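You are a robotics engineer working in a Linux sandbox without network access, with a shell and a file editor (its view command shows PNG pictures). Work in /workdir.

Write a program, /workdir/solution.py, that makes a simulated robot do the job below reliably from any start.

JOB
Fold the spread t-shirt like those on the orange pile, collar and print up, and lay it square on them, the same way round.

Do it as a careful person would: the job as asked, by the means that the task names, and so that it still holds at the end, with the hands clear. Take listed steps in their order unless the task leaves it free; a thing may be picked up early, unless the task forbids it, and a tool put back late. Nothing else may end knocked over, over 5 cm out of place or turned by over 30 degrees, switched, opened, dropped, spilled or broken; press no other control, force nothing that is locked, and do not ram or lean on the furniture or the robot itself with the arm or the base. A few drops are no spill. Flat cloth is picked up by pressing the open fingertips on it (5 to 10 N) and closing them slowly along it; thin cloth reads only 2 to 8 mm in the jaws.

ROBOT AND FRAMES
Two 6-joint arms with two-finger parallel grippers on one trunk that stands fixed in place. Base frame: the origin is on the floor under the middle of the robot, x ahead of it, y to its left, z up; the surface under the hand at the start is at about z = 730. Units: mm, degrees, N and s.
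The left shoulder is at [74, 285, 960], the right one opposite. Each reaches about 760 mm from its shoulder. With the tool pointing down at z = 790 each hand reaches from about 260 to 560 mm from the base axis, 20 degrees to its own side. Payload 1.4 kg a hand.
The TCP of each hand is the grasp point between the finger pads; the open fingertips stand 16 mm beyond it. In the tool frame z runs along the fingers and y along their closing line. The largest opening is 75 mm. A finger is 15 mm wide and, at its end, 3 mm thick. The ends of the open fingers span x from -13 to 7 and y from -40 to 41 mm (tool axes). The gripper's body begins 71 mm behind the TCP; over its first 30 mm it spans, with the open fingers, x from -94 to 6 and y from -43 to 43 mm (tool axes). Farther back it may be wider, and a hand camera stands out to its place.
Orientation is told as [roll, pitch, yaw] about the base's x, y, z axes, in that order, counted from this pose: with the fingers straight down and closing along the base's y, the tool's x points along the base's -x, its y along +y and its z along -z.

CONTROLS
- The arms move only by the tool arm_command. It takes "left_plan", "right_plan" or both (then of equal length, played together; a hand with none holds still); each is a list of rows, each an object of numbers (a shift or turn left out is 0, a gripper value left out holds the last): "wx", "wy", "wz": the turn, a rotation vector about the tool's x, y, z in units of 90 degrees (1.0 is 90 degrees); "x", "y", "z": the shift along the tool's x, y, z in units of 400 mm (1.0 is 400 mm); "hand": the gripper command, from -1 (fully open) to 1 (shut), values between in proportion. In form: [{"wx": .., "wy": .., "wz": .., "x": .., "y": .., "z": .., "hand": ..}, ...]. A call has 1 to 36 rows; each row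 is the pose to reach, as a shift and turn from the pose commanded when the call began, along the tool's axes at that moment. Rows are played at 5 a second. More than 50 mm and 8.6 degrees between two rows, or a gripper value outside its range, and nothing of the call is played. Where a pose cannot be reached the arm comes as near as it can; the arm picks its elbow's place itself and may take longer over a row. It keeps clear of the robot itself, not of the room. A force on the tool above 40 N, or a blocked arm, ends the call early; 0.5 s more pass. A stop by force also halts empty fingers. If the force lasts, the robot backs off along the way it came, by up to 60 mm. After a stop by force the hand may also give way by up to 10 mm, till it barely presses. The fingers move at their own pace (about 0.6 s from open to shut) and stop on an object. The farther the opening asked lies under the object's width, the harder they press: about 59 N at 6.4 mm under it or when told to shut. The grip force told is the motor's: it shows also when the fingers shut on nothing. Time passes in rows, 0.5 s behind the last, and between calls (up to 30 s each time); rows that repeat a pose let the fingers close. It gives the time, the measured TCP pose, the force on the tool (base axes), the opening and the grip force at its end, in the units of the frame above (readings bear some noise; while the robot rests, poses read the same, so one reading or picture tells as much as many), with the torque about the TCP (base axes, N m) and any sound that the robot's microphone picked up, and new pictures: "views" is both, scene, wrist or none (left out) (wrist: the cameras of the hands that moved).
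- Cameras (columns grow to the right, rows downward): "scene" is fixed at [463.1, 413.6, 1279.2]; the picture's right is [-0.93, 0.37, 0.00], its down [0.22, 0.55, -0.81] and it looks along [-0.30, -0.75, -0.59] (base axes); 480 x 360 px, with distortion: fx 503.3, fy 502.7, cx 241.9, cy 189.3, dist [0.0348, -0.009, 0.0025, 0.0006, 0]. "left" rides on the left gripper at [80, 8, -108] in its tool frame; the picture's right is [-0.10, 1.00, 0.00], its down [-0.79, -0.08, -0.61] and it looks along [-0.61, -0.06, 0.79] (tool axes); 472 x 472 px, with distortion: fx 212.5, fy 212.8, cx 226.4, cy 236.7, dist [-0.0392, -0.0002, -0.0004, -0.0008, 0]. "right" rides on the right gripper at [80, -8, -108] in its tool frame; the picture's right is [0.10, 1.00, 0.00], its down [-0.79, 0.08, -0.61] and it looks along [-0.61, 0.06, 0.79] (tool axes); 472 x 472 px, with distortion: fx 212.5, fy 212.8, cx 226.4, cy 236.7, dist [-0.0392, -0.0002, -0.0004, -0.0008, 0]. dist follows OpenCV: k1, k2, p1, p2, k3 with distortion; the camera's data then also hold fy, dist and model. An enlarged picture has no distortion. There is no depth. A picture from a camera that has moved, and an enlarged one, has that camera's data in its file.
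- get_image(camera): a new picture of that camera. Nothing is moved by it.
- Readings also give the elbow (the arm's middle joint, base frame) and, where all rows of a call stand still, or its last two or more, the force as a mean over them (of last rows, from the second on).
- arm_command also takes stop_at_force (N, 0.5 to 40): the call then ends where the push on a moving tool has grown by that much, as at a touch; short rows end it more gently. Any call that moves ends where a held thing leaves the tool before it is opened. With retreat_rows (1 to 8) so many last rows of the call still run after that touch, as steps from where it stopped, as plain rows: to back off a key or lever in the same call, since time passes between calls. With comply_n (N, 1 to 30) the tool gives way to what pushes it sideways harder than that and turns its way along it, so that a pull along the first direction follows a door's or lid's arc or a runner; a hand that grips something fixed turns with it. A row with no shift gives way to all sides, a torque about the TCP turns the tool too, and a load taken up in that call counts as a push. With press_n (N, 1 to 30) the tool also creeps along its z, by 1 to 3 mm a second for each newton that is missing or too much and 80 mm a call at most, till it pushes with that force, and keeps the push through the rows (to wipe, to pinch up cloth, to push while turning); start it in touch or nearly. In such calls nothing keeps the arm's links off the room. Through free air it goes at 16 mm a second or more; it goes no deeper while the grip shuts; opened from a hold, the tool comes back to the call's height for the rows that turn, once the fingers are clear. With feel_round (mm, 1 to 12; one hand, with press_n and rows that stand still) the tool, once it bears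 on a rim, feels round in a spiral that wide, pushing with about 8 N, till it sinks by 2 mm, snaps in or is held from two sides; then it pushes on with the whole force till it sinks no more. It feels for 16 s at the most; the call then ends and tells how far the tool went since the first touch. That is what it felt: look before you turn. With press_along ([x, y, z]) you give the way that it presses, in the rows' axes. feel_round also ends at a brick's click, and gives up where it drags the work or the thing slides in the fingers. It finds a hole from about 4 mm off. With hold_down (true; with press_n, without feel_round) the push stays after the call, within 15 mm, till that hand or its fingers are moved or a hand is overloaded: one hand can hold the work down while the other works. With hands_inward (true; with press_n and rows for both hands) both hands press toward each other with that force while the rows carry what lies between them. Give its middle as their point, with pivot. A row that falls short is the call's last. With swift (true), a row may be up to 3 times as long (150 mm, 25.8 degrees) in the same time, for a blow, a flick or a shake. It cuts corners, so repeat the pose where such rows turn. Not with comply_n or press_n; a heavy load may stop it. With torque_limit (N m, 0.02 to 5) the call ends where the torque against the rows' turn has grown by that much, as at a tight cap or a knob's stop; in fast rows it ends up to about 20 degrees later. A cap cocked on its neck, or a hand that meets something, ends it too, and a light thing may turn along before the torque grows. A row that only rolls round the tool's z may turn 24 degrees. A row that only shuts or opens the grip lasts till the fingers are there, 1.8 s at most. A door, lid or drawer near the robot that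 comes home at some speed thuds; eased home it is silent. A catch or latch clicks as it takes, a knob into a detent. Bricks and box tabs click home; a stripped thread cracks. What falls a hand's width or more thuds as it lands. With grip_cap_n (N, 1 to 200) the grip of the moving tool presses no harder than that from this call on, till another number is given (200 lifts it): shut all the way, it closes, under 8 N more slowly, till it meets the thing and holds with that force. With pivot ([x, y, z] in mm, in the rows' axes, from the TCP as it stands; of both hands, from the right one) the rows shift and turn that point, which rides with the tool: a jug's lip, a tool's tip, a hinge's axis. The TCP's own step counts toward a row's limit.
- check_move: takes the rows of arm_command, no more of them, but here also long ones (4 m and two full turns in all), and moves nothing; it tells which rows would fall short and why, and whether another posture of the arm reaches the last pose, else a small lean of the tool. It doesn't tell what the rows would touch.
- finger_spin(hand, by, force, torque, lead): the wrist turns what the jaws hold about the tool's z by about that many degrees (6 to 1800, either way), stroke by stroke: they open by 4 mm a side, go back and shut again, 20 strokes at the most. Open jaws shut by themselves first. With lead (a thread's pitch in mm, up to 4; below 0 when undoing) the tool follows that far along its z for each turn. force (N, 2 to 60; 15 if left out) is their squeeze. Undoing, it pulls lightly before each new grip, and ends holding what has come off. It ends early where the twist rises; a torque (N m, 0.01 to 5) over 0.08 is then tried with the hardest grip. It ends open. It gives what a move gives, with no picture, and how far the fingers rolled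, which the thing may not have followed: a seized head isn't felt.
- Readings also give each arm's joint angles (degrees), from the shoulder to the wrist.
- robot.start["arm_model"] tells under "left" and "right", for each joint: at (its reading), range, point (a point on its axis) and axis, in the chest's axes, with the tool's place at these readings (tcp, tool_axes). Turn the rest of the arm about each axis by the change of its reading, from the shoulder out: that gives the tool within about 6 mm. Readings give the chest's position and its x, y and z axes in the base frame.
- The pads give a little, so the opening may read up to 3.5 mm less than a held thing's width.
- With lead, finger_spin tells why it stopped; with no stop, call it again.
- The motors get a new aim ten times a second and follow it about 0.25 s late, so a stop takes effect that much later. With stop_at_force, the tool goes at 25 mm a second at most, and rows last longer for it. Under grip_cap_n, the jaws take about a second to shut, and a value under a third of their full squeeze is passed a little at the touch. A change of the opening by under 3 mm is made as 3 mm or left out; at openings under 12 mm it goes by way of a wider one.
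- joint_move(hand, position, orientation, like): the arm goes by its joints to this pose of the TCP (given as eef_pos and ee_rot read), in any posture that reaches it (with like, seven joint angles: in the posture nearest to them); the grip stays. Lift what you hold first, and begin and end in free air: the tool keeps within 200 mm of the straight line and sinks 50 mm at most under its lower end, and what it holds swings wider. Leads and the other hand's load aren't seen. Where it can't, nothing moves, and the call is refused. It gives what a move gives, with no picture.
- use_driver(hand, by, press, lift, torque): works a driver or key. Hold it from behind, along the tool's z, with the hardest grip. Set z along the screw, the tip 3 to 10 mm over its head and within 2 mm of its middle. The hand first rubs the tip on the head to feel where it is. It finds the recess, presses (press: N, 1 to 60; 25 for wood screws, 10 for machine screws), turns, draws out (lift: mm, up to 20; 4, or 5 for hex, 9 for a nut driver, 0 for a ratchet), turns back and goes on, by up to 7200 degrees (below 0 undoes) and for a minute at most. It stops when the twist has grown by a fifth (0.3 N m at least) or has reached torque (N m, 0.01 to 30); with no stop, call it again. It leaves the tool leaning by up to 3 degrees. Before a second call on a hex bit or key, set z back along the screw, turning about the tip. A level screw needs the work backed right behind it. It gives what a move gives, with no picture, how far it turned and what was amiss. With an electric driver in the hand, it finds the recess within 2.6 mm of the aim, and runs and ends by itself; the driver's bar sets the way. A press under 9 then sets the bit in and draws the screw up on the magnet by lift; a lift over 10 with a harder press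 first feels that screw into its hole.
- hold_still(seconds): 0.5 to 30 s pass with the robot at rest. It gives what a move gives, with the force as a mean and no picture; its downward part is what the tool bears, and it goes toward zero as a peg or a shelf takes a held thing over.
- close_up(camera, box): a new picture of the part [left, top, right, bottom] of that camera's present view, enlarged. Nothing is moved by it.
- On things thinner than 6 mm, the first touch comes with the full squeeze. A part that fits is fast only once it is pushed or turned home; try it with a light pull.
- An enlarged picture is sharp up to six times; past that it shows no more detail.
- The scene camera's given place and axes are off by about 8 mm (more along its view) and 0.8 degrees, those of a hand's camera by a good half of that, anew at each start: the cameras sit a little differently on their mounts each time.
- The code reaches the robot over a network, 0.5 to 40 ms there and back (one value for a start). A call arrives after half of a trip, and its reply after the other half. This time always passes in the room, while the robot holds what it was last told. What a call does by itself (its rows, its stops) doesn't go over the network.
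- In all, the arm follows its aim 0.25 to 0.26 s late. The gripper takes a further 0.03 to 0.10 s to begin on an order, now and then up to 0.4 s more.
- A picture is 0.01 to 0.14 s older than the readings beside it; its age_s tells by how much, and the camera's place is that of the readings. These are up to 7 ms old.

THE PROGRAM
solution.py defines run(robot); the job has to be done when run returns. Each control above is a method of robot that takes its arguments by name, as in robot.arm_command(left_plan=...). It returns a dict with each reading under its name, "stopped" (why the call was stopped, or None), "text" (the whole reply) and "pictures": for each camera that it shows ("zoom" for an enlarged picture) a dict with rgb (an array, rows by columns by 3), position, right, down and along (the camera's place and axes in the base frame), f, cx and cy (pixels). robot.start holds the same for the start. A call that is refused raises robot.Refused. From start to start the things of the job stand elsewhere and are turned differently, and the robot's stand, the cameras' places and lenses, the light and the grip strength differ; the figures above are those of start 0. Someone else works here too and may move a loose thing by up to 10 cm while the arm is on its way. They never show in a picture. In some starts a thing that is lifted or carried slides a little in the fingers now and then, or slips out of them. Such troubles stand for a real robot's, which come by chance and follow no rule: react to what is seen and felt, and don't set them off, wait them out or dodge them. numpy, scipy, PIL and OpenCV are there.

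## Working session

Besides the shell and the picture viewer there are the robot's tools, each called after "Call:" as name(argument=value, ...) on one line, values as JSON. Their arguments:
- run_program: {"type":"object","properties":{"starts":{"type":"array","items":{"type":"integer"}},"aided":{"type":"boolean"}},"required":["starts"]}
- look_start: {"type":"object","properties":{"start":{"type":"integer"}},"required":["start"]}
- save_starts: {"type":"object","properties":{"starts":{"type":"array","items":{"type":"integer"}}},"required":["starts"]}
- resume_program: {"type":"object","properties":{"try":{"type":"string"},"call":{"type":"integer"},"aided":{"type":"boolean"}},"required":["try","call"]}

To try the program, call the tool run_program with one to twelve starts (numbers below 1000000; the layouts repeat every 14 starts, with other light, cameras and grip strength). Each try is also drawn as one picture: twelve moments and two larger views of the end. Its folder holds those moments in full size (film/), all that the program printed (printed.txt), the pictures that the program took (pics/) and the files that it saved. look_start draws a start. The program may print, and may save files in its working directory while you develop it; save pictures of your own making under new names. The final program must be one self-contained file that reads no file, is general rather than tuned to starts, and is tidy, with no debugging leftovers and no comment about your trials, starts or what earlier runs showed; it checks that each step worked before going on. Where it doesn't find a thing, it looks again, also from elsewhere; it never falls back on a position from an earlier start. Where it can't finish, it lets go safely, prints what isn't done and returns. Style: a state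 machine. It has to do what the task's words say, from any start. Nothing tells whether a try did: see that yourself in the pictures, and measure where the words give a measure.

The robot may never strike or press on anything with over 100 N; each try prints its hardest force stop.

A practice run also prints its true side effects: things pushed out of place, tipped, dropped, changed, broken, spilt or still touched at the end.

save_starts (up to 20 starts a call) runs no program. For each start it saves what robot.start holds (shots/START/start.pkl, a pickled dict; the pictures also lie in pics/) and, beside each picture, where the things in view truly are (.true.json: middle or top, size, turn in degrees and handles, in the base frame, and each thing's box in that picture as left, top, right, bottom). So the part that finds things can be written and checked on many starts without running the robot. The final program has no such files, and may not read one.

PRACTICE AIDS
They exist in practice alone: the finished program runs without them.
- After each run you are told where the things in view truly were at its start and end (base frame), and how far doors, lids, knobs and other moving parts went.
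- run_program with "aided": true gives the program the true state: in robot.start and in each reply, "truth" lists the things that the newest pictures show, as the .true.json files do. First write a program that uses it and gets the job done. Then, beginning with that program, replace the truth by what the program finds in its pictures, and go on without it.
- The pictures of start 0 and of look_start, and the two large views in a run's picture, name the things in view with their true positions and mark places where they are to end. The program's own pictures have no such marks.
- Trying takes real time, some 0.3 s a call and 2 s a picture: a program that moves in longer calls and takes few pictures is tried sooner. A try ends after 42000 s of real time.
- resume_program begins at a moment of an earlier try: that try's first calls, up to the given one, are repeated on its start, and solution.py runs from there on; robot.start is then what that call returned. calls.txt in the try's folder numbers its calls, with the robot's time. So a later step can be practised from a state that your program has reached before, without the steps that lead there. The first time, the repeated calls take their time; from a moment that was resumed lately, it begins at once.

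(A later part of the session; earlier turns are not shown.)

```bash
cd /workdir && cat p1_head.py p4_motion.py
```

```text
"""Fold a spread t-shirt and lay it on the pile of folded ones.

The shirt lies print up.  The steps, each checked in the hand cameras' pictures:

  survey   find the shirt and the pile; calibrate both arms on the shirt's outline
  shift    slide the shirt under a fingertip until both hands can reach one fold line
  flip     lift it by that line and lay it down crosswise, print down, that side folded in
  side     fold the other side in
  halve    fold the shoulders over onto the hem, so that the print is up again
  carry    take it by that fold and draw it onto the pile
  smooth   stroke it flat
  inspect  compare it with the pile

A step that goes wrong leads to recover, which lets go, looks again and goes on from the form
that the shirt is in; if that does not help, give_up lets go and tells what is left to do.

Units are mm and degrees.  On the shirt, u runs from the collar to the hem and v across.
"""
from collections import namedtuple

import cv2
import numpy as np
from scipy.spatial.transform import Rotation

SIDES = ("left", "right")
UP = np.array([0.0, 0.0, 1.0])
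TABLE = 730.0
CLOTH = TABLE + 3.0

# Half of the garment's pattern as (u, v), from the back of the neck round to the hem.
PATTERN = np.array([(15, 0), (10.6, 32.6), (0, 50.2), (11, 61.3), (48.7, 151), (89.3, 224),
                    (103.7, 238), (184.7, 187), (165.8, 149), (400, 148)])
LENGTH, HALF_BODY = PATTERN[-1]


class Trouble(Exception):
    """A step cannot be carried out."""


# ---------------------------------------------------------------- geometry

def unit(v):
    return v / np.linalg.norm(v)


def cross(a, b):
    return np.array([a[1] * b[2] - a[2] * b[1], a[2] * b[0] - a[0] * b[2], a[0] * b[1] - a[1] * b[0]])


def wrap(degrees):
    return (degrees + 180.0) % 360.0 - 180.0


def heading(degrees):
    return np.array([np.cos(np.radians(degrees)), np.sin(np.radians(degrees))])


def bearing(v):
    return np.degrees(np.arctan2(v[1], v[0]))


def turn(vector):
    """Rotation matrix of a rotation vector in degrees."""
    return cv2.Rodrigues(np.radians(np.asarray(vector, float)))[0]


def turn_of(matrix):
    return Rotation.from_matrix(matrix).as_rotvec(degrees=True)


def tool(yaw, tilt=0.0, roll=0.0):
    """Tool axes: fingers down, rolled about the finger's width, tilted about the closing line, yawed."""
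    return turn([0, 0, yaw]) @ turn([0, -tilt, 0]) @ turn([roll, 0, 0]) @ np.diag([-1.0, 1.0, -1.0])


def at(xy, z):
    return np.array([xy[0], xy[1], z], float)


def place(pose, uv):
    """Base-frame xy of points given in the frame (x, y, direction of u)."""
    c, s = heading(pose[2])
    return np.asarray(uv, float) @ np.array([[c, s], [-s, c]]) + pose[:2]


def local(pose, xy):
    c, s = heading(pose[2])
    return (np.asarray(xy, float) - pose[:2]) @ np.array([[c, -s], [s, c]])


# ---------------------------------------------------------------- motion

OPEN, SHUT = 75.0, 0.0
HOVER = 85.0
PINCH_FORCE = 7.0
PARK = {"left": (np.array([310.0, 430.0, 990.0]), tool(0, 5)), "right": (np.array([310.0, -430.0, 990.0]), tool(0, 5))}


def raised(pose, lift):
    return pose[0] + UP * lift, pose[1]


def subdivide(starts, routes, step, spin):
    """Rows through the routes' poses, the same number for each hand, none longer than step and spin."""
    paths, last = {side: [] for side in routes}, dict(starts)
    for poses in zip(*routes.values()):
        legs = {side: (p - last[side][0], turn_of(last[side][1].T @ R)) for side, (p, R) in zip(routes, poses)}
        count = max(max(np.linalg.norm(shift) / step, np.linalg.norm(w) / spin) for shift, w in legs.values())
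        for side, (shift, w) in legs.items():
            p, R = last[side]
            shares = np.linspace(0, 1, max(1, int(np.ceil(count))) + 1)[1:]
            paths[side] += [(p + shift * share, R @ turn(w * share)) for share in shares]
        last = dict(zip(routes, poses))
    return paths


class Hands:
    """Both arms, moved through true poses in the base frame."""

    def __init__(self, robot):
        self.robot = robot
        self.arms = {side: Arm(side, robot.start) for side in SIDES}

    def views(self, reply):
        return [View(picture, self.arms.get(name)) for name, picture in reply["pictures"].items()]

    def look(self, *cameras):
        return [view for camera in cameras for view in self.views(self.robot.get_image(camera=camera))]

    def send(self, paths, openings=None):
        """Command these poses row by row; an opening is one width or a width for each row."""
        count = len(next(iter(paths.values())))
        for first in range(0, count, 36):
            plans = {side: [self.arms[side].row(*pose) for pose in path[first:first + 36]]
                     for side, path in paths.items()}
            for side, opening in (openings or {}).items():
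                for row, width in zip(plans[side], np.broadcast_to(opening, count)[first:]):
                    row["hand"] = float(1 - 2 * width / OPEN)
            reply = self.robot.arm_command(**{side + "_plan": plan for side, plan in plans.items()})
            for arm in self.arms.values():
                arm.read(reply)
            ended_early = reply["stopped"] or next((key for key in reply if "out of reach" in key), None)
            for side, path in paths.items():
                self.arms[side].told = self.arms[side].reading if ended_early else path[first:first + 36][-1]
            if ended_early:
                for side in paths:
                    self.arms[side].goal = self.arms[side].pose
                raise Trouble(ended_early)

    def move(self, routes, openings=None, step=42.0, spin=7.5, rest=0):
        """Go through each hand's poses in straight lines."""
        paths = subdivide({side: self.arms[side].goal for side in routes}, routes, step, spin)
        aims = {side: self.arms[side].aims(path + path[-1:] * rest) for side, path in paths.items()}
        for side, route in routes.items():
            self.arms[side].goal = route[-1]
        self.send(subdivide({side: self.arms[side].told for side in routes}, aims, 49.0, 8.4), openings)

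    def possible(self, routes):
        """True if the robot itself sees no trouble in going through these poses."""
        plans = {side + "_plan": [arm.row(*arm.nudged(*pose, -arm.error[:6])) for pose in routes[side]]
                 for side, arm in self.arms.items()}
        return "fall short" not in self.robot.check_move(**plans)["text"]

    def go(self, poses, openings=None, **pace):
        self.move({side: [pose] for side, pose in poses.items()}, openings, **pace)

    def reset(self):
        """Command each arm, in free air, to where it reads, so that its commanded pose is known exactly."""
        for side, arm in self.arms.items():
            p, R = arm.told = arm.reading
            orientation = Rotation.from_matrix(R @ tool(0).T).as_euler("xyz", degrees=True)
            arm.read(self.robot.joint_move(hand=side, position=p.tolist(), orientation=orientation.tolist(), like=arm.angles))
            arm.goal = arm.pose

    def grip(self, openings):
        self.send({side: [self.arms[side].told] * np.size(width) for side, width in openings.items()}, openings)

    def slide(self, shifts, openings):
        """Shift hands that bear on something, a row for each shift, without changing their push."""
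        paths = {side: [(self.arms[side].told[0] + shift, self.arms[side].told[1]) for shift in rows] for side, rows in shifts.items()}
        for side, rows in shifts.items():
            self.arms[side].goal = self.arms[side].goal[0] + rows[-1], self.arms[side].goal[1]
        self.send(paths, openings)

    def press(self, poses, force):
        """Come down from above onto these poses and bear on what lies there with about this force."""
        self.go({side: raised(pose, 25) for side, pose in poses.items()}, step=28.0)
        self.go({side: raised(pose, 12) for side, pose in poses.items()})
        arms = [self.arms[side] for side in poses]
        idle = {arm: np.clip(arm.force[2], -1, 3) for arm in arms}
        aims = {arm.side: arm.aims([raised(poses[arm.side], 3)]) for arm in arms}
        for arm in arms:
            arm.goal = poses[arm.side]
            aims[arm.side].append(arm.bearing_down(aims[arm.side][0], force))
        for _ in range(4):
            self.send(subdivide({arm.side: arm.told for arm in arms}, aims, 12.0, 4.0))
            short = {arm: np.clip(force + idle[arm] - arm.force[2], -4, 4) for arm in arms}
            if max(map(abs, short.values())) < 2.0:
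                break
            aims = {arm.side: [arm.bearing_down(arm.told, 0.8 * short[arm])] for arm in arms}
```

```bash
cd /workdir && cat p2_arm.py
```

```text
# ---------------------------------------------------------------- arms

JOINTS = [0, 1, 3, 4, 5, 6]
FINGERTIP = np.array([-3.0, 0.0, 16.0])
CAMERA = np.array([85.0, 0.0, -112.0])
SIGHT = unit(np.array([-0.2, 0.0, 1.0]))  # the middle of what a hand camera sees past the fingers
SHELF = np.array([(-500, -440, 0), (150, 440, 850)], float)  # the robot's own stand
FOOT_RADIUS, FOOT_TOP = 45.0, 960.0
FRICTION_LAG = np.array([0.3, 1.1, 0.8, 0.9, 0.75, 0.9])  # degrees by which each joint trails its command
COMPLIANCE = np.array([0.65, 0.65, 0.65, 1.7, 3.0, 3.0])  # degrees by which each joint yields to 1 N m
HAND_BALLS = np.array([(0, 0, 0, 12), (-12, 0, -40, 25), (-45, 0, -85, 50), (-45, 45, -70, 38), (-45, -45, -70, 38),
                       (-44, 0, -125, 35), (10, 0, -124, 10), (45, 0, -118, 10), (*CAMERA, 24)], float)


class Arm:
    """One arm: closed-form kinematics, its calibration, and the pose it was last told."""

    def __init__(self, side, start):
        self.side = side
        model = start["arm_model"][side]
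        chest, axes = np.array(start["chest position"]), np.array(start["chest axes"]).T
        points = np.array(model["point"])[JOINTS] @ axes.T + chest
        lines = np.array(model["axis"])[JOINTS] @ axes.T
        tcp, R = axes @ model["tcp"] + chest, axes @ np.array(model["tool_axes"]).T
        wrist = points[5] + lines[5] * ((points[4] - points[5]) @ lines[5])
        self.base = points[0]
        self.shoulder = np.linalg.norm((points[1] - points[0])[:2]), points[1][2]
        self.links = [np.linalg.norm(b - a) for a, b in zip(points[1:4], (points[2], points[3], wrist))]
        self.wrist = R.T @ (wrist - tcp)
        angles, _, own = self.posture(tcp, R)
        sign = np.sign((own * lines).sum(1))
        ends = sign[:, None] * (np.array(model["range"])[JOINTS] - np.array(model["at"])[JOINTS, None])
        self.limits = np.sort(ends, axis=1) + angles[:, None]
        self.error = np.zeros(12)  # six joint offsets, then the camera mount's turn and shift
        self.lag = np.zeros(6)
        self.read(start)
        self.told = self.goal = self.reading

    def posture(self, p, R):
        """Joint angles, points and axes for a tool pose; out of reach, the arm is straight."""
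        upper, fore, neck = self.links
        wrist, z = p + R @ self.wrist, R[:, 2]
        out = unit(at(wrist - self.base, 0))
        across = cross(UP, out)
        drop = unit(z - across * (z @ across))
        shoulder = at(self.base + out * self.shoulder[0], self.shoulder[1])
        end = wrist - neck * drop
        span = np.linalg.norm(end - shoulder)
        bend = np.arccos(np.clip((span ** 2 - upper ** 2 - fore ** 2) / (2 * upper * fore), -1, 1))
        first = (np.arctan2((end - shoulder) @ out, (end - shoulder)[2])
                 - np.arctan2(fore * np.sin(bend), upper + fore * np.cos(bend)))
        elbow = shoulder + upper * (np.sin(first) * out + np.cos(first) * UP)
        swing = cross(across, drop)
        angles = wrap(np.degrees([np.arctan2(out[1], out[0]), first, bend,
                                  np.arctan2(drop @ out, drop[2]) - first - bend,
                                  np.arctan2(cross(drop, z) @ swing, drop @ z),
                                  np.arctan2(cross(swing, R[:, 0]) @ z, swing @ R[:, 0])]))
        return (angles, np.array([self.base, shoulder, elbow, end, wrist, wrist]),
                np.array([UP, across, across, across, swing, z]))

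    def clears(self, p, R):
        """True if the pose keeps the hand off the robot's stand and off the foot of its own arm."""
        centres = p + HAND_BALLS[:, :3] @ R.T
        stand = np.linalg.norm(centres - np.clip(centres, *SHELF), axis=1)
        foot = np.linalg.norm(centres - np.clip(centres, at(self.base, 0), at(self.base, FOOT_TOP)), axis=1) - FOOT_RADIUS
        return bool(np.all(np.minimum(stand, foot) > HAND_BALLS[:, 3] + 10))

    def reaches(self, p, R):
        """True if the pose is clear and leaves room at every joint."""
        angles = self.posture(p, R)[0]
        return bool(self.clears(p, R) and angles[2] > 30 and np.all(angles > self.limits[:, 0] + 7)
                    and np.all(angles < self.limits[:, 1] - 7))

    def leanings(self, p, R):
        axis = cross(unit(at(p - self.base, 0)), UP)
        return (turn(axis * lean) @ R for lean in sorted(range(-40, 70, 2), key=abs))

    def touching(self, tip, yaw, most=46, roll=0.0):
        """The most upright pose with the fingertips at tip and room above it, or None."""
        for tilt in sorted(range(-30, most + 1, 2), key=abs):
            R = tool(yaw, 0, roll) @ turn([0, -tilt, 0])
            p = tip - R @ FINGERTIP + UP * 10 * abs(R[2, 0])
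            if all(self.reaches(p + UP * lift, R) for lift in (-25, 0, 60)):
                return p, R
        return None

    def holding(self, tip, R):
        """The pose with the fingertips at tip, leaned from R in the arm's plane no more than it takes."""
        for leaned in self.leanings(tip, R):
            if self.reaches(tip - leaned @ FINGERTIP, leaned):
                return tip - leaned @ FINGERTIP, leaned
        raise Trouble(f"the {self.side} hand cannot reach {np.round(tip)}")

    def viewing(self, point, yaw, distance):
        """A pose from which the hand's camera has the point in plain view."""
        for R in self.leanings(point, tool(yaw)):
            p = point - R @ (SIGHT * distance + CAMERA)
            if self.reaches(p, R):
                return p, R
        raise Trouble(f"the {self.side} camera cannot be brought over {np.round(point)}")

    def balls(self, p, R):
        """Centres and radii of balls that cover the arm."""
        _, (_, shoulder, elbow, end, wrist, _), axes = self.posture(p, R)
        chain = np.vstack([np.linspace(shoulder, elbow, 5), np.linspace(elbow, end, 7), wrist, wrist + 40 * axes[4]])
        return (np.vstack([chain, p + HAND_BALLS[:, :3] @ R.T]),
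                np.r_[[42] * 5, [35] * 6, 45, 40, 40, HAND_BALLS[:, 3]])

    def twists(self, p, R, point):
        """6 x 6: the turn (degrees) of the tool and the shift of a point on it, per degree of each joint."""
        _, points, axes = self.posture(p, R)
        return np.vstack([axes.T, np.radians(np.cross(axes, point - points)).T])

    def nudged(self, p, R, joints):
        step = self.twists(p, R, p) @ joints
        return p + step[3:], turn(step[:3]) @ R

    def read(self, reply):
        R = Rotation.from_euler("xyz", reply[self.side + "_ee_rot"], degrees=True).as_matrix() @ tool(0)
        self.reading = np.array(reply[self.side + "_eef_pos"], float), R
        self.angles = reply[self.side + "_joint angles"]
        self.opening = reply[self.side + "_opening"]
        self.force = np.array(reply[self.side + "_force"], float)

    @property
    def pose(self):
        """Where the tool truly is."""
        return self.nudged(*self.reading, self.error[:6])

    @property
    def tip(self):
        p, R = self.pose
        return p + R @ FINGERTIP

    @property
    def holds(self):
        """True if the fingers are shut with cloth between them."""
        return 0.3 < self.opening < 10

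    def aims(self, poses):
        """What to command for these true poses, allowing for the joints' offsets and friction."""
        before, result = self.posture(*self.pose)[0], []
        for p, R in poses:
            angles = self.posture(p, R)[0]
            self.lag = np.clip(self.lag + wrap(angles - before), -FRICTION_LAG, FRICTION_LAG)
            result.append(self.nudged(p, R, self.lag - self.error[:6]))
            before = angles
        return result

    def bearing_down(self, pose, force):
        """The command that, instead of this one, pushes the fingertips straight down with this much more force."""
        lever = np.degrees(self.twists(*self.reading, self.reading[0] + self.reading[1] @ FINGERTIP)[5]) / 1000
        return self.nudged(*pose, -COMPLIANCE * lever * force)

    def row(self, p, R):
        shift = self.told[1].T @ (p - self.told[0]) / 400
        spin = turn_of(self.told[1].T @ R) / 90
        return {key: float(value) for key, value in zip(("x", "y", "z", "wx", "wy", "wz"), (*shift, *spin))}


def gap(arms, poses):
    """The least distance between the two arms in these poses."""
    (a, ra), (b, rb) = (arms[side].balls(*poses[side]) for side in SIDES)
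    return (np.linalg.norm(a[:, None] - b, axis=2) - ra[:, None] - rb).min()
```

```bash
cd /workdir && cat p3_vision.py; cat wrap.py; cat build.sh; cat final.py
```

```text
# ---------------------------------------------------------------- pictures

ARM_SPREAD = np.array([1.0, 1.0, 1.8, 2.5, 2.2, 2.2, 0.6, 0.6, 0.6, 4.0, 4.0, 4.0])
HAND_VIEW_SPREAD = np.array([0.5, 0.5, 0.4, 2.5, 2.5, 2.5])
SCENE_VIEW_SPREAD = np.array([0.7, 0.7, 0.7, 7.0, 7.0, 7.0])
FINGER_OUTLINES = ([(155, 190), (192, 190), (188, 300), (30, 310), (70, 265)],
                   [(268, 190), (305, 190), (385, 265), (420, 310), (268, 300)])
SHUT_FINGER_OUTLINE = [(185, 188), (275, 188), (360, 300), (100, 300)]


class View:
    """One picture: its orange patches, their outlines as rays, and the camera's place."""

    def __init__(self, picture, arm=None):
        self.arm = arm
        self.origin = np.array(picture["position"], float)
        self.axes = np.array([picture["right"], picture["down"], picture["along"]], float).T
        self.lens = np.array([[picture["f"], 0, picture["cx"]],
                              [0, picture.get("fy", picture["f"]), picture["cy"]], [0, 0, 1]])
        self.distortion = np.array(picture.get("dist", np.zeros(5)), float)
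        self.rgb = cv2.GaussianBlur(picture["rgb"].astype(np.float32), (0, 0), 0.7)
        self.hidden = np.zeros(self.rgb.shape[:2], np.uint8)
        self.spread = SCENE_VIEW_SPREAD
        if arm:
            self.spread = HAND_VIEW_SPREAD
            R = arm.reading[1]
            mount = np.block([[R, np.zeros((3, 3))], [np.zeros((3, 3)), R]])
            self.coupling = np.hstack([arm.twists(*arm.reading, self.origin), mount])
            self.hidden[298:] = 1
            for outline in FINGER_OUTLINES if arm.opening > 70 else [SHUT_FINGER_OUTLINE]:
                cv2.fillPoly(self.hidden, [np.array(outline)], 1)
            if 15 < arm.opening <= 70:
                cv2.fillPoly(self.hidden, [cv2.convexHull(np.vstack(FINGER_OUTLINES))], 1)
        orange = self.orange()
        contours = [c for c in cv2.findContours(orange, cv2.RETR_EXTERNAL, cv2.CHAIN_APPROX_NONE)[0]
                    if cv2.contourArea(c) > 200]
        self.cloth = cv2.drawContours(np.zeros_like(orange), contours, -1, 1, -1)
        self.printed = cv2.erode(self.cloth, np.ones((7, 7), np.uint8)) & (1 - orange)
        self.edge = self.rays(np.vstack([np.zeros((0, 2))] + [self.refine(c[:, 0]) for c in contours])[::3])

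    def orange(self):
        """The pixels that are much warmer than the grey table; glare pales the cloth, so bright ones need less."""
        red, green, blue = np.moveaxis(self.rgb, 2, 0)
        warmth = (red - blue) / (red + green + blue + 12)
        grey = (warmth < 0.14) & (red + green + blue > 200) & (self.hidden == 0)
        cast = np.median(warmth[grey]) if grey.sum() > 500 else 0.0
        least = cast + np.interp(red, [40, 100, 190, 235], [0.25, 0.19, 0.165, 0.125])
        found = (warmth > least) & (red > 1.08 * green) & (self.hidden == 0)
        return cv2.morphologyEx(found.astype(np.uint8), cv2.MORPH_OPEN, np.ones((3, 3), np.uint8))

    def refine(self, contour):
        """Sub-pixel points where the cloth borders on the table."""
        along = (np.roll(contour, -3, 0) - np.roll(contour, 3, 0)).astype(float)
        normal = along[:, ::-1] * [-1, 1] / (np.linalg.norm(along, axis=1)[:, None] + 1e-9)
        steps = np.arange(-4, 4.1, 0.5)
        grid = (contour[:, None] + normal[:, None] * steps[:, None]).astype(np.float32)
        profile = cv2.remap(self.rgb, grid[..., 0], grid[..., 1], cv2.INTER_LINEAR)
        inner, outer = profile[:, :3].mean(1), profile[:, -2:].mean(1)
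        cast = (outer[:, 0] + 3) / (outer[:, 2] + 3)
        tint = profile[..., 0] - np.clip(cast, 0.6, 1.6)[:, None] * profile[..., 2]
        high, low = tint[:, :3].mean(1), tint[:, -2:].mean(1)
        share = np.clip((tint - low[:, None]) / np.maximum(high - low, 1)[:, None], 0, 1)
        offset = steps[0] - 0.25 + 0.5 * share.sum(1)
        fringe = cv2.dilate(np.pad(self.hidden, 1, constant_values=1), np.ones((9, 9), np.uint8))[1:-1, 1:-1]
        good = ((high - low > 15) & (cast < 1.6) & (np.abs(offset) < 2.5) & (outer.sum(1) > 0.4 * inner.sum(1))
                & (fringe[contour[:, 1], contour[:, 0]] == 0))
        return (contour + normal * offset[:, None])[good]

    def rays(self, pixels):
        if len(pixels) == 0:
            return np.zeros((0, 3))
        flat = cv2.undistortPoints(np.asarray(pixels, float).reshape(-1, 1, 2), self.lens, self.distortion)[:, 0]
        return np.c_[flat, np.ones(len(flat))]

    def error(self):
        return self.coupling @ self.arm.error if self.arm else np.zeros(6)

    def camera(self, error=None):
        error = self.error() if error is None else error
        return self.origin + error[3:], turn(error[:3]) @ self.axes

    def ground(self, rays, z, error=None):
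        """Where rays meet the level z."""
        origin, axes = self.camera(error)
        d = rays @ axes.T
        return origin[:2] + d[:, :2] * ((z - origin[2]) / np.minimum(d[:, 2:], -0.02))

    def pixels(self, xy, z):
        """Where points on the level z appear; far off the picture if they are out of view."""
        origin, axes = self.camera()
        d = (np.concatenate([xy, np.full_like(xy[..., :1], z)], axis=-1) - origin) @ axes
        flat = d[..., :2] / np.maximum(d[..., 2:], 1.0)
        r2 = (flat ** 2).sum(-1, keepdims=True)
        k1, k2 = self.distortion[:2]
        pixel = flat * (1 + k1 * r2 + k2 * r2 ** 2) * self.lens.diagonal()[:2] + self.lens[:2, 2]
        pixel[(r2[..., 0] > 3.5) | (d[..., 2] < 1)] = -9
        return pixel.astype(np.float32)

    def sample(self, image, xy, z):
        """The image's values at a grid of points on the level z, and which of them are in sight."""
        pixel = self.pixels(xy, z)
        return tuple(cv2.remap(layer, pixel[..., 0], pixel[..., 1], cv2.INTER_NEAREST)
                     for layer in (image, 1 - self.hidden))

    def evidence(self, xy, z):
        """1 where the grid shows cloth, -1 where it shows something else, 0 where it is hidden."""
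        cloth, seen = self.sample(self.cloth, xy, z)
        return (2.0 * cloth - 1) * seen

    def ignore(self, polygon, z):
        """Forget what lies within or close to a polygon."""
        height, width = self.hidden.shape
        rows, columns = np.mgrid[2:height:4, 2:width:4]
        near = depth_in(polygon, self.ground(self.rays(np.c_[columns.ravel(), rows.ravel()]), z)) > -20
        near = cv2.resize(near.reshape(rows.shape).astype(np.uint8), (width, height), interpolation=cv2.INTER_NEAREST)
        self.hidden |= near
        self.cloth &= 1 - near
        self.edge = self.edge[depth_in(polygon, self.ground(self.edge, z)) <= -20]

    def keep_edges(self, polygon, z):
        """Forget the outline points that lie outside a polygon."""
        self.edge = self.edge[depth_in(polygon, self.ground(self.edge, z)) > 0]

    def border(self, point, outward, z):
        """How far beyond a point the cloth ends in this direction, or None if that is not in sight."""
        steps = np.arange(-45, 45, 0.5)
        seen = self.evidence(grid(np.r_[point, bearing(outward)], steps, np.array([-6.0, 0.0, 6.0])), z).mean(1)
        ends = [i for i in range(10, len(steps) - 16) if seen[i - 10:i].min() > 0 and seen[i + 3:i + 16].max() < 0
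                and seen[i] <= 0]
        return min(steps[ends], key=abs) if ends else None

    def ink(self, centre, z, radius=80.0):
        """The middle of the print that lies near a point, or None."""
        xy = grid(np.r_[centre, 0], *[np.arange(-radius, radius, 1.5)] * 2)
        found = (self.sample(self.printed, xy, z)[0] > 0) & (np.linalg.norm(xy - centre, axis=2) < radius)
        return xy[found].mean(0) if found.sum() > 60 else None


def depth_in(polygon, points):
    """How far inside a polygon each point lies; negative outside."""
    outline = polygon.astype(np.float32)
    return np.array([cv2.pointPolygonTest(outline, (float(x), float(y)), True) for x, y in points])


def grid(pose, us, vs):
    return place(pose, np.stack(np.meshgrid(us, vs, indexing="ij"), axis=-1))


def nearest_on(polygon, points):
    """For each point: the nearest side, the place along it, that side's normal and the distance."""
    sides = np.roll(polygon, -1, 0) - polygon
    share = np.clip(((points[:, None] - polygon) * sides).sum(2) / ((sides ** 2).sum(1) + 1e-9), 0, 1)
    away = points[:, None] - polygon - share[..., None] * sides
    side = (away ** 2).sum(2).argmin(1)
    every = np.arange(len(points))
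    away = away[every, side]
    distance = np.linalg.norm(away, axis=1)
    return side, share[every, side][:, None], away / (distance[:, None] + 1e-9), distance


def fit(shape, guess, spread, views, learn=False, rough=12.0):
    """Fit shape(parameters) -> (polygon, z) to the outlines in the views.

    Each camera may be a little off; with learn, the arms' calibration is fitted too.  Returns
    the parameters, the calibration and each view's share of outline points that agree.
    """
    n = len(guess)
    arms = sorted({view.arm for view in views if view.arm and learn}, key=lambda arm: arm.side)
    column = {arm: n + 6 * len(views) + 12 * k for k, arm in enumerate(arms)}
    prior = np.concatenate([guess, np.zeros(6 * len(views) + 12 * len(arms))])
    weight = np.concatenate([spread] + [view.spread for view in views] + [ARM_SPREAD] * len(arms)) ** -2.0
    x = prior.copy()
    for arm in arms:
        x[column[arm]:column[arm] + 12] = arm.error
    for scale in np.r_[np.geomspace(rough, 1.0, 9), 1.0, 1.0]:
        polygon, z = shape(x[:n])
        moved = [shape(x[:n] + 0.01 * step) for step in np.eye(n)]
        normal_matrix, slope, agree = np.diag(weight), weight * (x - prior), []
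        for k, view in enumerate(views):
            own = slice(n + 6 * k, n + 6 * k + 6)
            shared = slice(column[view.arm], column[view.arm] + 12) if view.arm in column else None
            error = x[own] + (view.coupling @ x[shared] if shared else view.error())
            points = view.ground(view.edge, z, error)
            side, share, normal, distance = nearest_on(polygon, points)
            origin = view.camera(error)[0]
            ray = np.c_[points - origin[:2], np.full(len(points), z - origin[2])]
            lean = (ray[:, :2] * normal).sum(1) / ray[:, 2]
            plane = np.c_[normal, -lean]
            per_pixel = np.linalg.norm(ray, axis=1) * np.linalg.norm(plane, axis=1) / view.lens[0, 0]
            J = np.zeros((len(points), len(x)))
            J[:, own] = np.c_[np.radians(np.cross(ray, plane)), plane]
            if shared:
                J[:, shared] = J[:, own] @ view.coupling
            for i, (other, other_z) in enumerate(moved):
                change = (other - polygon) / 0.01
                change = change[side] * (1 - share) + change[(side + 1) % len(polygon)] * share
                J[:, i] = lean * (other_z - z) / 0.01 - (change * normal).sum(1)
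            near = distance < 25 + 4 * scale
            noise = np.hypot(per_pixel, 0.8)
            w = near / (1 + (distance / noise / scale) ** 2) / (noise * max(1.5, scale)) ** 2
            normal_matrix += J.T @ (J * w[:, None])
            slope += J.T @ (w * distance)
            agree.append(np.sum(distance < 2.5 * noise) / max(near.sum(), 15))
        x -= np.linalg.solve(normal_matrix, slope)
    return x[:n], {arm: x[column[arm]:column[arm] + 12] for arm in arms}, np.array(agree)


def likeness(views, polygon, z, reach=np.inf):
    """How well an outline parts cloth from table in a band along it, within reach of the cameras: 1 at best."""
    low, high = polygon.min(0) - 40, polygon.max(0) + 40
    xy = grid(np.zeros(3), np.arange(low[0], high[0], 7.0), np.arange(low[1], high[1], 7.0))
    depth = depth_in(polygon, xy.reshape(-1, 2)).reshape(xy.shape[:2])
    wanted = np.sign(depth) * ((np.abs(depth) > 10) & (np.abs(depth) < 40))
    votes = np.array([wanted * view.evidence(xy, z) * (np.linalg.norm(xy - view.origin[:2], axis=2) < reach)
                      for view in views])
    return float(np.mean([(side * votes).sum() / max(np.abs(side * votes).sum(), 1) for side in (wanted > 0, wanted < 0)]))


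def mirrored(half, other=None):
    other = half if other is None else other
    return np.vstack([half, other[:0:-1] * [1, -1]])


def folded_half(top, bottom):
    """Half the pattern with its side folded in along a line from v = top (u = 0) to v = bottom (hem)."""
    u = np.interp(top + (bottom - top) * 0.06, PATTERN[2:7, 1], PATTERN[2:7, 0])
    return np.vstack([PATTERN[:4], [(u, top + (bottom - top) * u / LENGTH), (LENGTH, bottom)]])


def spread_shape(p):
    return place(p, mirrored(PATTERN)), CLOTH


def flipped_shape(p):
    """The shirt with the side at negative v folded in."""
    return place(p, mirrored(PATTERN, folded_half(p[3], p[4]))), CLOTH + 1


def strip_shape(p):
    return place(p, mirrored(folded_half(p[5], p[6]), folded_half(p[3], p[4]))), CLOTH + 4


def folded_shape(p):
    """A shirt folded in two: its pose, then its length, its width and the height of its outline."""
    half = np.vstack([folded_half(p[4] / 2, p[4] / 2)[:-1], (p[3], p[4] / 2)])
    return place(p, mirrored(half)), p[5]


def search(views, outline, z, angles, cell=8.0):
    """The pose at which an outline best covers the cloth in the views, and how well (1 at best)."""
    xs, ys = np.arange(0, 950, cell), np.arange(-850, 850, cell)
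    seen = sum(view.evidence(grid(np.zeros(3), xs, ys), z) for view in views)
    seen = np.clip(seen, -1, 1).astype(np.float32)
    centre, size, best = outline.mean(0), int(340 / cell), (-np.inf, None)
    for angle in angles:
        corners = place(np.array([0, 0, angle]), outline - centre) / cell + size
        inside = cv2.fillPoly(np.zeros((2 * size + 1,) * 2, np.uint8), [np.round(corners[:, ::-1]).astype(np.int32)], 1)
        ring = cv2.dilate(inside, np.ones((9, 9), np.uint8)) - inside
        kernel = inside.astype(np.float32) - ring
        score = cv2.filter2D(seen, -1, kernel / np.abs(kernel).sum(), borderType=cv2.BORDER_CONSTANT)
        i, j = np.unravel_index(score.argmax(), score.shape)
        if score[i, j] > best[0]:
            best = score[i, j], np.r_[place(np.array([xs[i], ys[j], angle]), -centre), angle]
    return best[1], best[0]

"""Development wrapper: logs, pickles and variants around core.py."""
import os, pickle, time, traceback, glob, re, shutil
import numpy as np, cv2
import core
np.set_printoptions(precision=1,suppress=True,linewidth=200)
def log(*a):
    with open('log.txt','a') as f: print(*[round(float(x),2) if isinstance(x,float) else x for x in a],file=f)
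class Spy:
    def __init__(s,robot): s.r=robot; s.start=robot.start; s.Refused=robot.Refused; s.job=None; s.state='start'; s.n=0; s.k=0; s.trace=[]; s.t0=time.time(); s.last=robot.start; s.keep(robot.start)
    def keep(s,rep):
        for name,pic in (rep.get('pictures') or {}).items():
            d={k:v for k,v in rep.items() if k not in('pictures','text','arm_model')}; d['cam']=name
            d['pic']=dict(pic,rgb=cv2.imencode('.png',pic['rgb'][...,::-1])[1])
            if s.job: d['error']={h:a.error.copy() for h,a in s.job.arms.items()}
            pickle.dump(d,open('v_%03d_%s_%s.pkl'%(s.k,s.state,name),'wb')); s.k+=1
        for t in rep.get('truth') or []:
            if 'neck' in t:
                now=np.r_[t['centre'],t['top_z'],t['neck'],np.ravel([c[:2] for c in t['own_corners']])].astype(int)
                if np.abs(now-s.__dict__.get('tr',0)).max()>2: s.tr=now; log('      T mid',now[:3],'top',now[3],'neck',now[4:7],'hem',now[7:11],'slv',now[11:])
                break
    def __getattr__(s,name):
        f=getattr(s.r,name)
        def call(**kw):
            s.n+=1
            try: rep=f(**kw)
            except s.Refused as e: log('REFUSED',name,e); raise
            if name=='get_image': pass
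            elif name=='check_move': log('  check',rep['text'][:200]); return rep
            elif name=='joint_move': log('  joint_move',kw['hand'],rep['stopped'])
            else:
                out=[]
                for h in core.SIDES:
                    if h+'_plan' in kw:
                        a=s.job.arms[h]; r=kw[h+'_plan'][-1]; p,R=a.told
                        told=(p+R@np.array([r['x'],r['y'],r['z']])*400,R@core.turn(np.array([r['wx'],r['wy'],r['wz']])*90))
                        a.read(rep); s.trace.append(dict(n=s.n,state=s.state,side=h,told=told,before=a.told,reading=a.reading,goal=a.goal,pose=a.pose,F=rep[h+'_force'],M=rep[h+'_wrist_torque'],press='press_n' in kw,rows=len(kw[h+'_plan']),op=rep[h+'_opening'],stop=rep['stopped']))
                        out.append('%s tip%s err%s told%s F%s op %.1f/%.0f'%(h[0],a.tip.round().astype(int).tolist(),(a.pose[0]-a.goal[0]).round().astype(int).tolist(),(told[0]-a.reading[0]).round().astype(int).tolist(),np.round(rep[h+'_force']).astype(int).tolist(),rep[h+'_opening'],rep[h+'_grip_force']))
                log('  #%d t%.1f r%d %s%s'%(s.n,rep['time_s'],time.time()-s.t0,'P ' if 'press_n' in kw else '',' | '.join(out).replace(', ',',')),'STOP '+rep['stopped'] if rep['stopped'] else '')
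                pickle.dump(s.trace,open('trace.pkl','wb'))
            s.last={**{k:v for k,v in s.last.items() if k not in('pictures','truth')},**rep}; s.keep(s.last)
            return rep
        return call
SOURCE='*'
def key(rep): return '%.1f_%.1f_%.1f'%(rep['time_s'],rep['left_eef_pos'][0],rep['right_eef_pos'][0])
def main(robot,vary=None,until=None):
    start=int(re.search(r'start(\d+)',os.getcwd()).group(1)); shutil.copy(core.__file__,'core_used.py')
    if vary: log('variant',vary(start))
    core.Job.note=lambda self,*a: log('  >',*a); core.Job.note_look=lambda self,*c: self.hands.look(*c)
    spy=Spy(robot); state='survey'
    if robot.start['time_s']>1:
        saved=[pickle.load(open(f,'rb')) for f in glob.glob('/workdir/runs/%s_start%d/state_*.pkl'%(SOURCE,start))]
        t,state,blob=min(saved,key=lambda d:abs(d[0]-robot.start['time_s'])); job=pickle.loads(blob); job.hands.robot=spy; log('resumed',t,robot.start['time_s'],state)
    else: job=core.Job(spy)
    spy.job=job; n=0
    try:
        while state and state!=until and n<40:
            log('==',state,'after call',spy.n); spy.state=state; n+=1
            job.hands.robot=None; pickle.dump((spy.last['time_s'],state,pickle.dumps(job)),open('state_%02d_%s.pkl'%(n,state),'wb')); job.hands.robot=spy
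            state=job.step(state) if hasattr(job,'step') else getattr(job,state)()
    except Exception as e:
        log(traceback.format_exc()); print(state,repr(e)[:150])
    print('end',state,'t=%.0f real=%.0f'%(spy.last['time_s'],time.time()-spy.t0))
cat p1_head.py p2_arm.py p3_vision.py p4_motion.py p5_job.py > core.py
# core.py without the development hooks -> final_solution.py
import re
s=open('core.py').read()
s=re.sub(r'    def note(_look)?\(self, \*\w+\):\n        pass\n\n','',s)
s=re.sub(r'\n *self\.note(_look)?\(.*','',s)
assert 'note' not in s
open('final_solution.py','w').write(s)
```

```bash
cd /workdir && sed -n 278,296p p5_job.py; cat tmp/sol_038.py; cat t10.py
```

```text
        return {side: Hold(local(self.shirt, middles[side] - outward[side] * EDGE_OPENING / 2 - offsets[side]), offsets[side])
                for side in edges}

    def take_edges(self, edges, thickness):
        """Take these edges; a hand that has caught less than this thickness of cloth tries again."""
        holds = self.sweep_in(edges)
        for more in (3, 6):
            again = {side: edge._replace(bite=edge.bite + more, dip=3, lag=10 + more) for side, edge in edges.items()
                     if self.arms[side].opening < thickness}
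            if again:
                self.note("again", *again)
                self.hands.grip(dict.fromkeys(again, EDGE_OPENING))
                self.hands.go({side: raised(self.arms[side].goal, 40) for side in again}, step=25.0)
                holds.update(self.sweep_in(again))
        self.check_hold(edges, "the fingers did not catch the cloth")
        return holds

    def take_shoulders(self):
        """Take the strip by both shoulders: the left hand first, which then leans back to make room for the right."""
import sys; sys.path.insert(0,'/workdir')
import wrap, core, cv2, numpy as np
def both(*st): return [x for (u,v),d in st for x in (((u,v),d),((u,-v),-d))]
S=[both(((-70,10),90),((-78,55),170)),both(((-50,10),90),((-75,10),100)),both(((-55,10),90))]
find_laid=core.Job.find_laid; count=[0]
def zoomed(job):
    try: return find_laid(job)
    finally:
        count[0]+=1
        if hasattr(job.hands.robot,'r'): cv2.imwrite('zoom_%d.png'%count[0],job.hands.robot.r.close_up(camera='right',box=[90,0,380,290])['pictures']['zoom']['rgb'][...,::-1])
core.Job.find_laid=zoomed
def vary(s):
    core.STROKES=S[s%3]; return s%3
def run(robot): wrap.main(robot,vary)
# per start: bundle before the bite and shirt at the end, from the truth kept with the pictures
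import sys,re,pickle,glob,numpy as np
run=sys.argv[1]
def tr(f):
    T=pickle.load(open(f,'rb')).get('truth',[]); s=[t for t in T if 'neck' in t]; p=[t for t in T if 'size' in t]
    return (s[0] if s else None),(max(p,key=lambda t:t['centre'][2]) if p else None)
def desc(t,ax):
    c=np.array(t['corners'])[:,:2]; hem=np.array(t['own_corners'])[:2,:2].mean(0); a=np.array(ax,float); b=np.array([-a[1],a[0]])
    o=np.argsort(c@a); back,front=c[o[:2]],c[o[2:]]; back=back[np.argsort(back@b)]; front=front[np.argsort(front@b)]
    d=back[1]-back[0]; ang=np.degrees(np.arctan2(-d@a,d@b)); r=np.radians(ang); a2=np.cos(r)*a+np.sin(r)*b; b2=np.array([-a2[1],a2[0]]); m=back.mean(0)
    n=np.array(t['neck'][:2])-m
    return 'ang%+3.0f w %3.0f/%3.0f len %3.0f/%3.0f neck %3.0f,%+3.0f hem %3.0f,%+3.0f'%(ang,np.linalg.norm(d),(front[1]-front[0])@b2,*((front-m)@a2),n@a2,n@b2,(hem-m)@a2,(hem-m)@b2),m
for d in sorted(glob.glob(f'runs/{run}_start*'),key=lambda d:int(d.split('start')[1])):
    f=sorted(glob.glob(d+'/v_*carry_right.pkl')); g=sorted(glob.glob(d+'/v_*smooth_right.pkl')+glob.glob(d+'/v_*inspect_right.pkl')); L=open(d+'/log.txt').read()
    if len(f)<3: continue
    b,p0=tr(f[2])[0],tr(f[0])[1]; line='%2s B %s'%(d.split('start')[1],desc(b,(0,1))[0])
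    m=re.search(r'> bite (\S+) (\S+)',L)
    if m: line+=' bite %3.0f,%+3.0f'%tuple(map(float,m.groups()))
    if g:
        e,p=tr(g[0]); s,m=desc(e,(1,0)); line+=' | E %s fold %+3.0f,%+3.0f top %d pile%+d'%(s,*(m-np.array(p0['centre'][:2])+(99.5,0)),e['top_z'],p['centre'][0]-p0['centre'][0] if p else 0)
    print(line)
```

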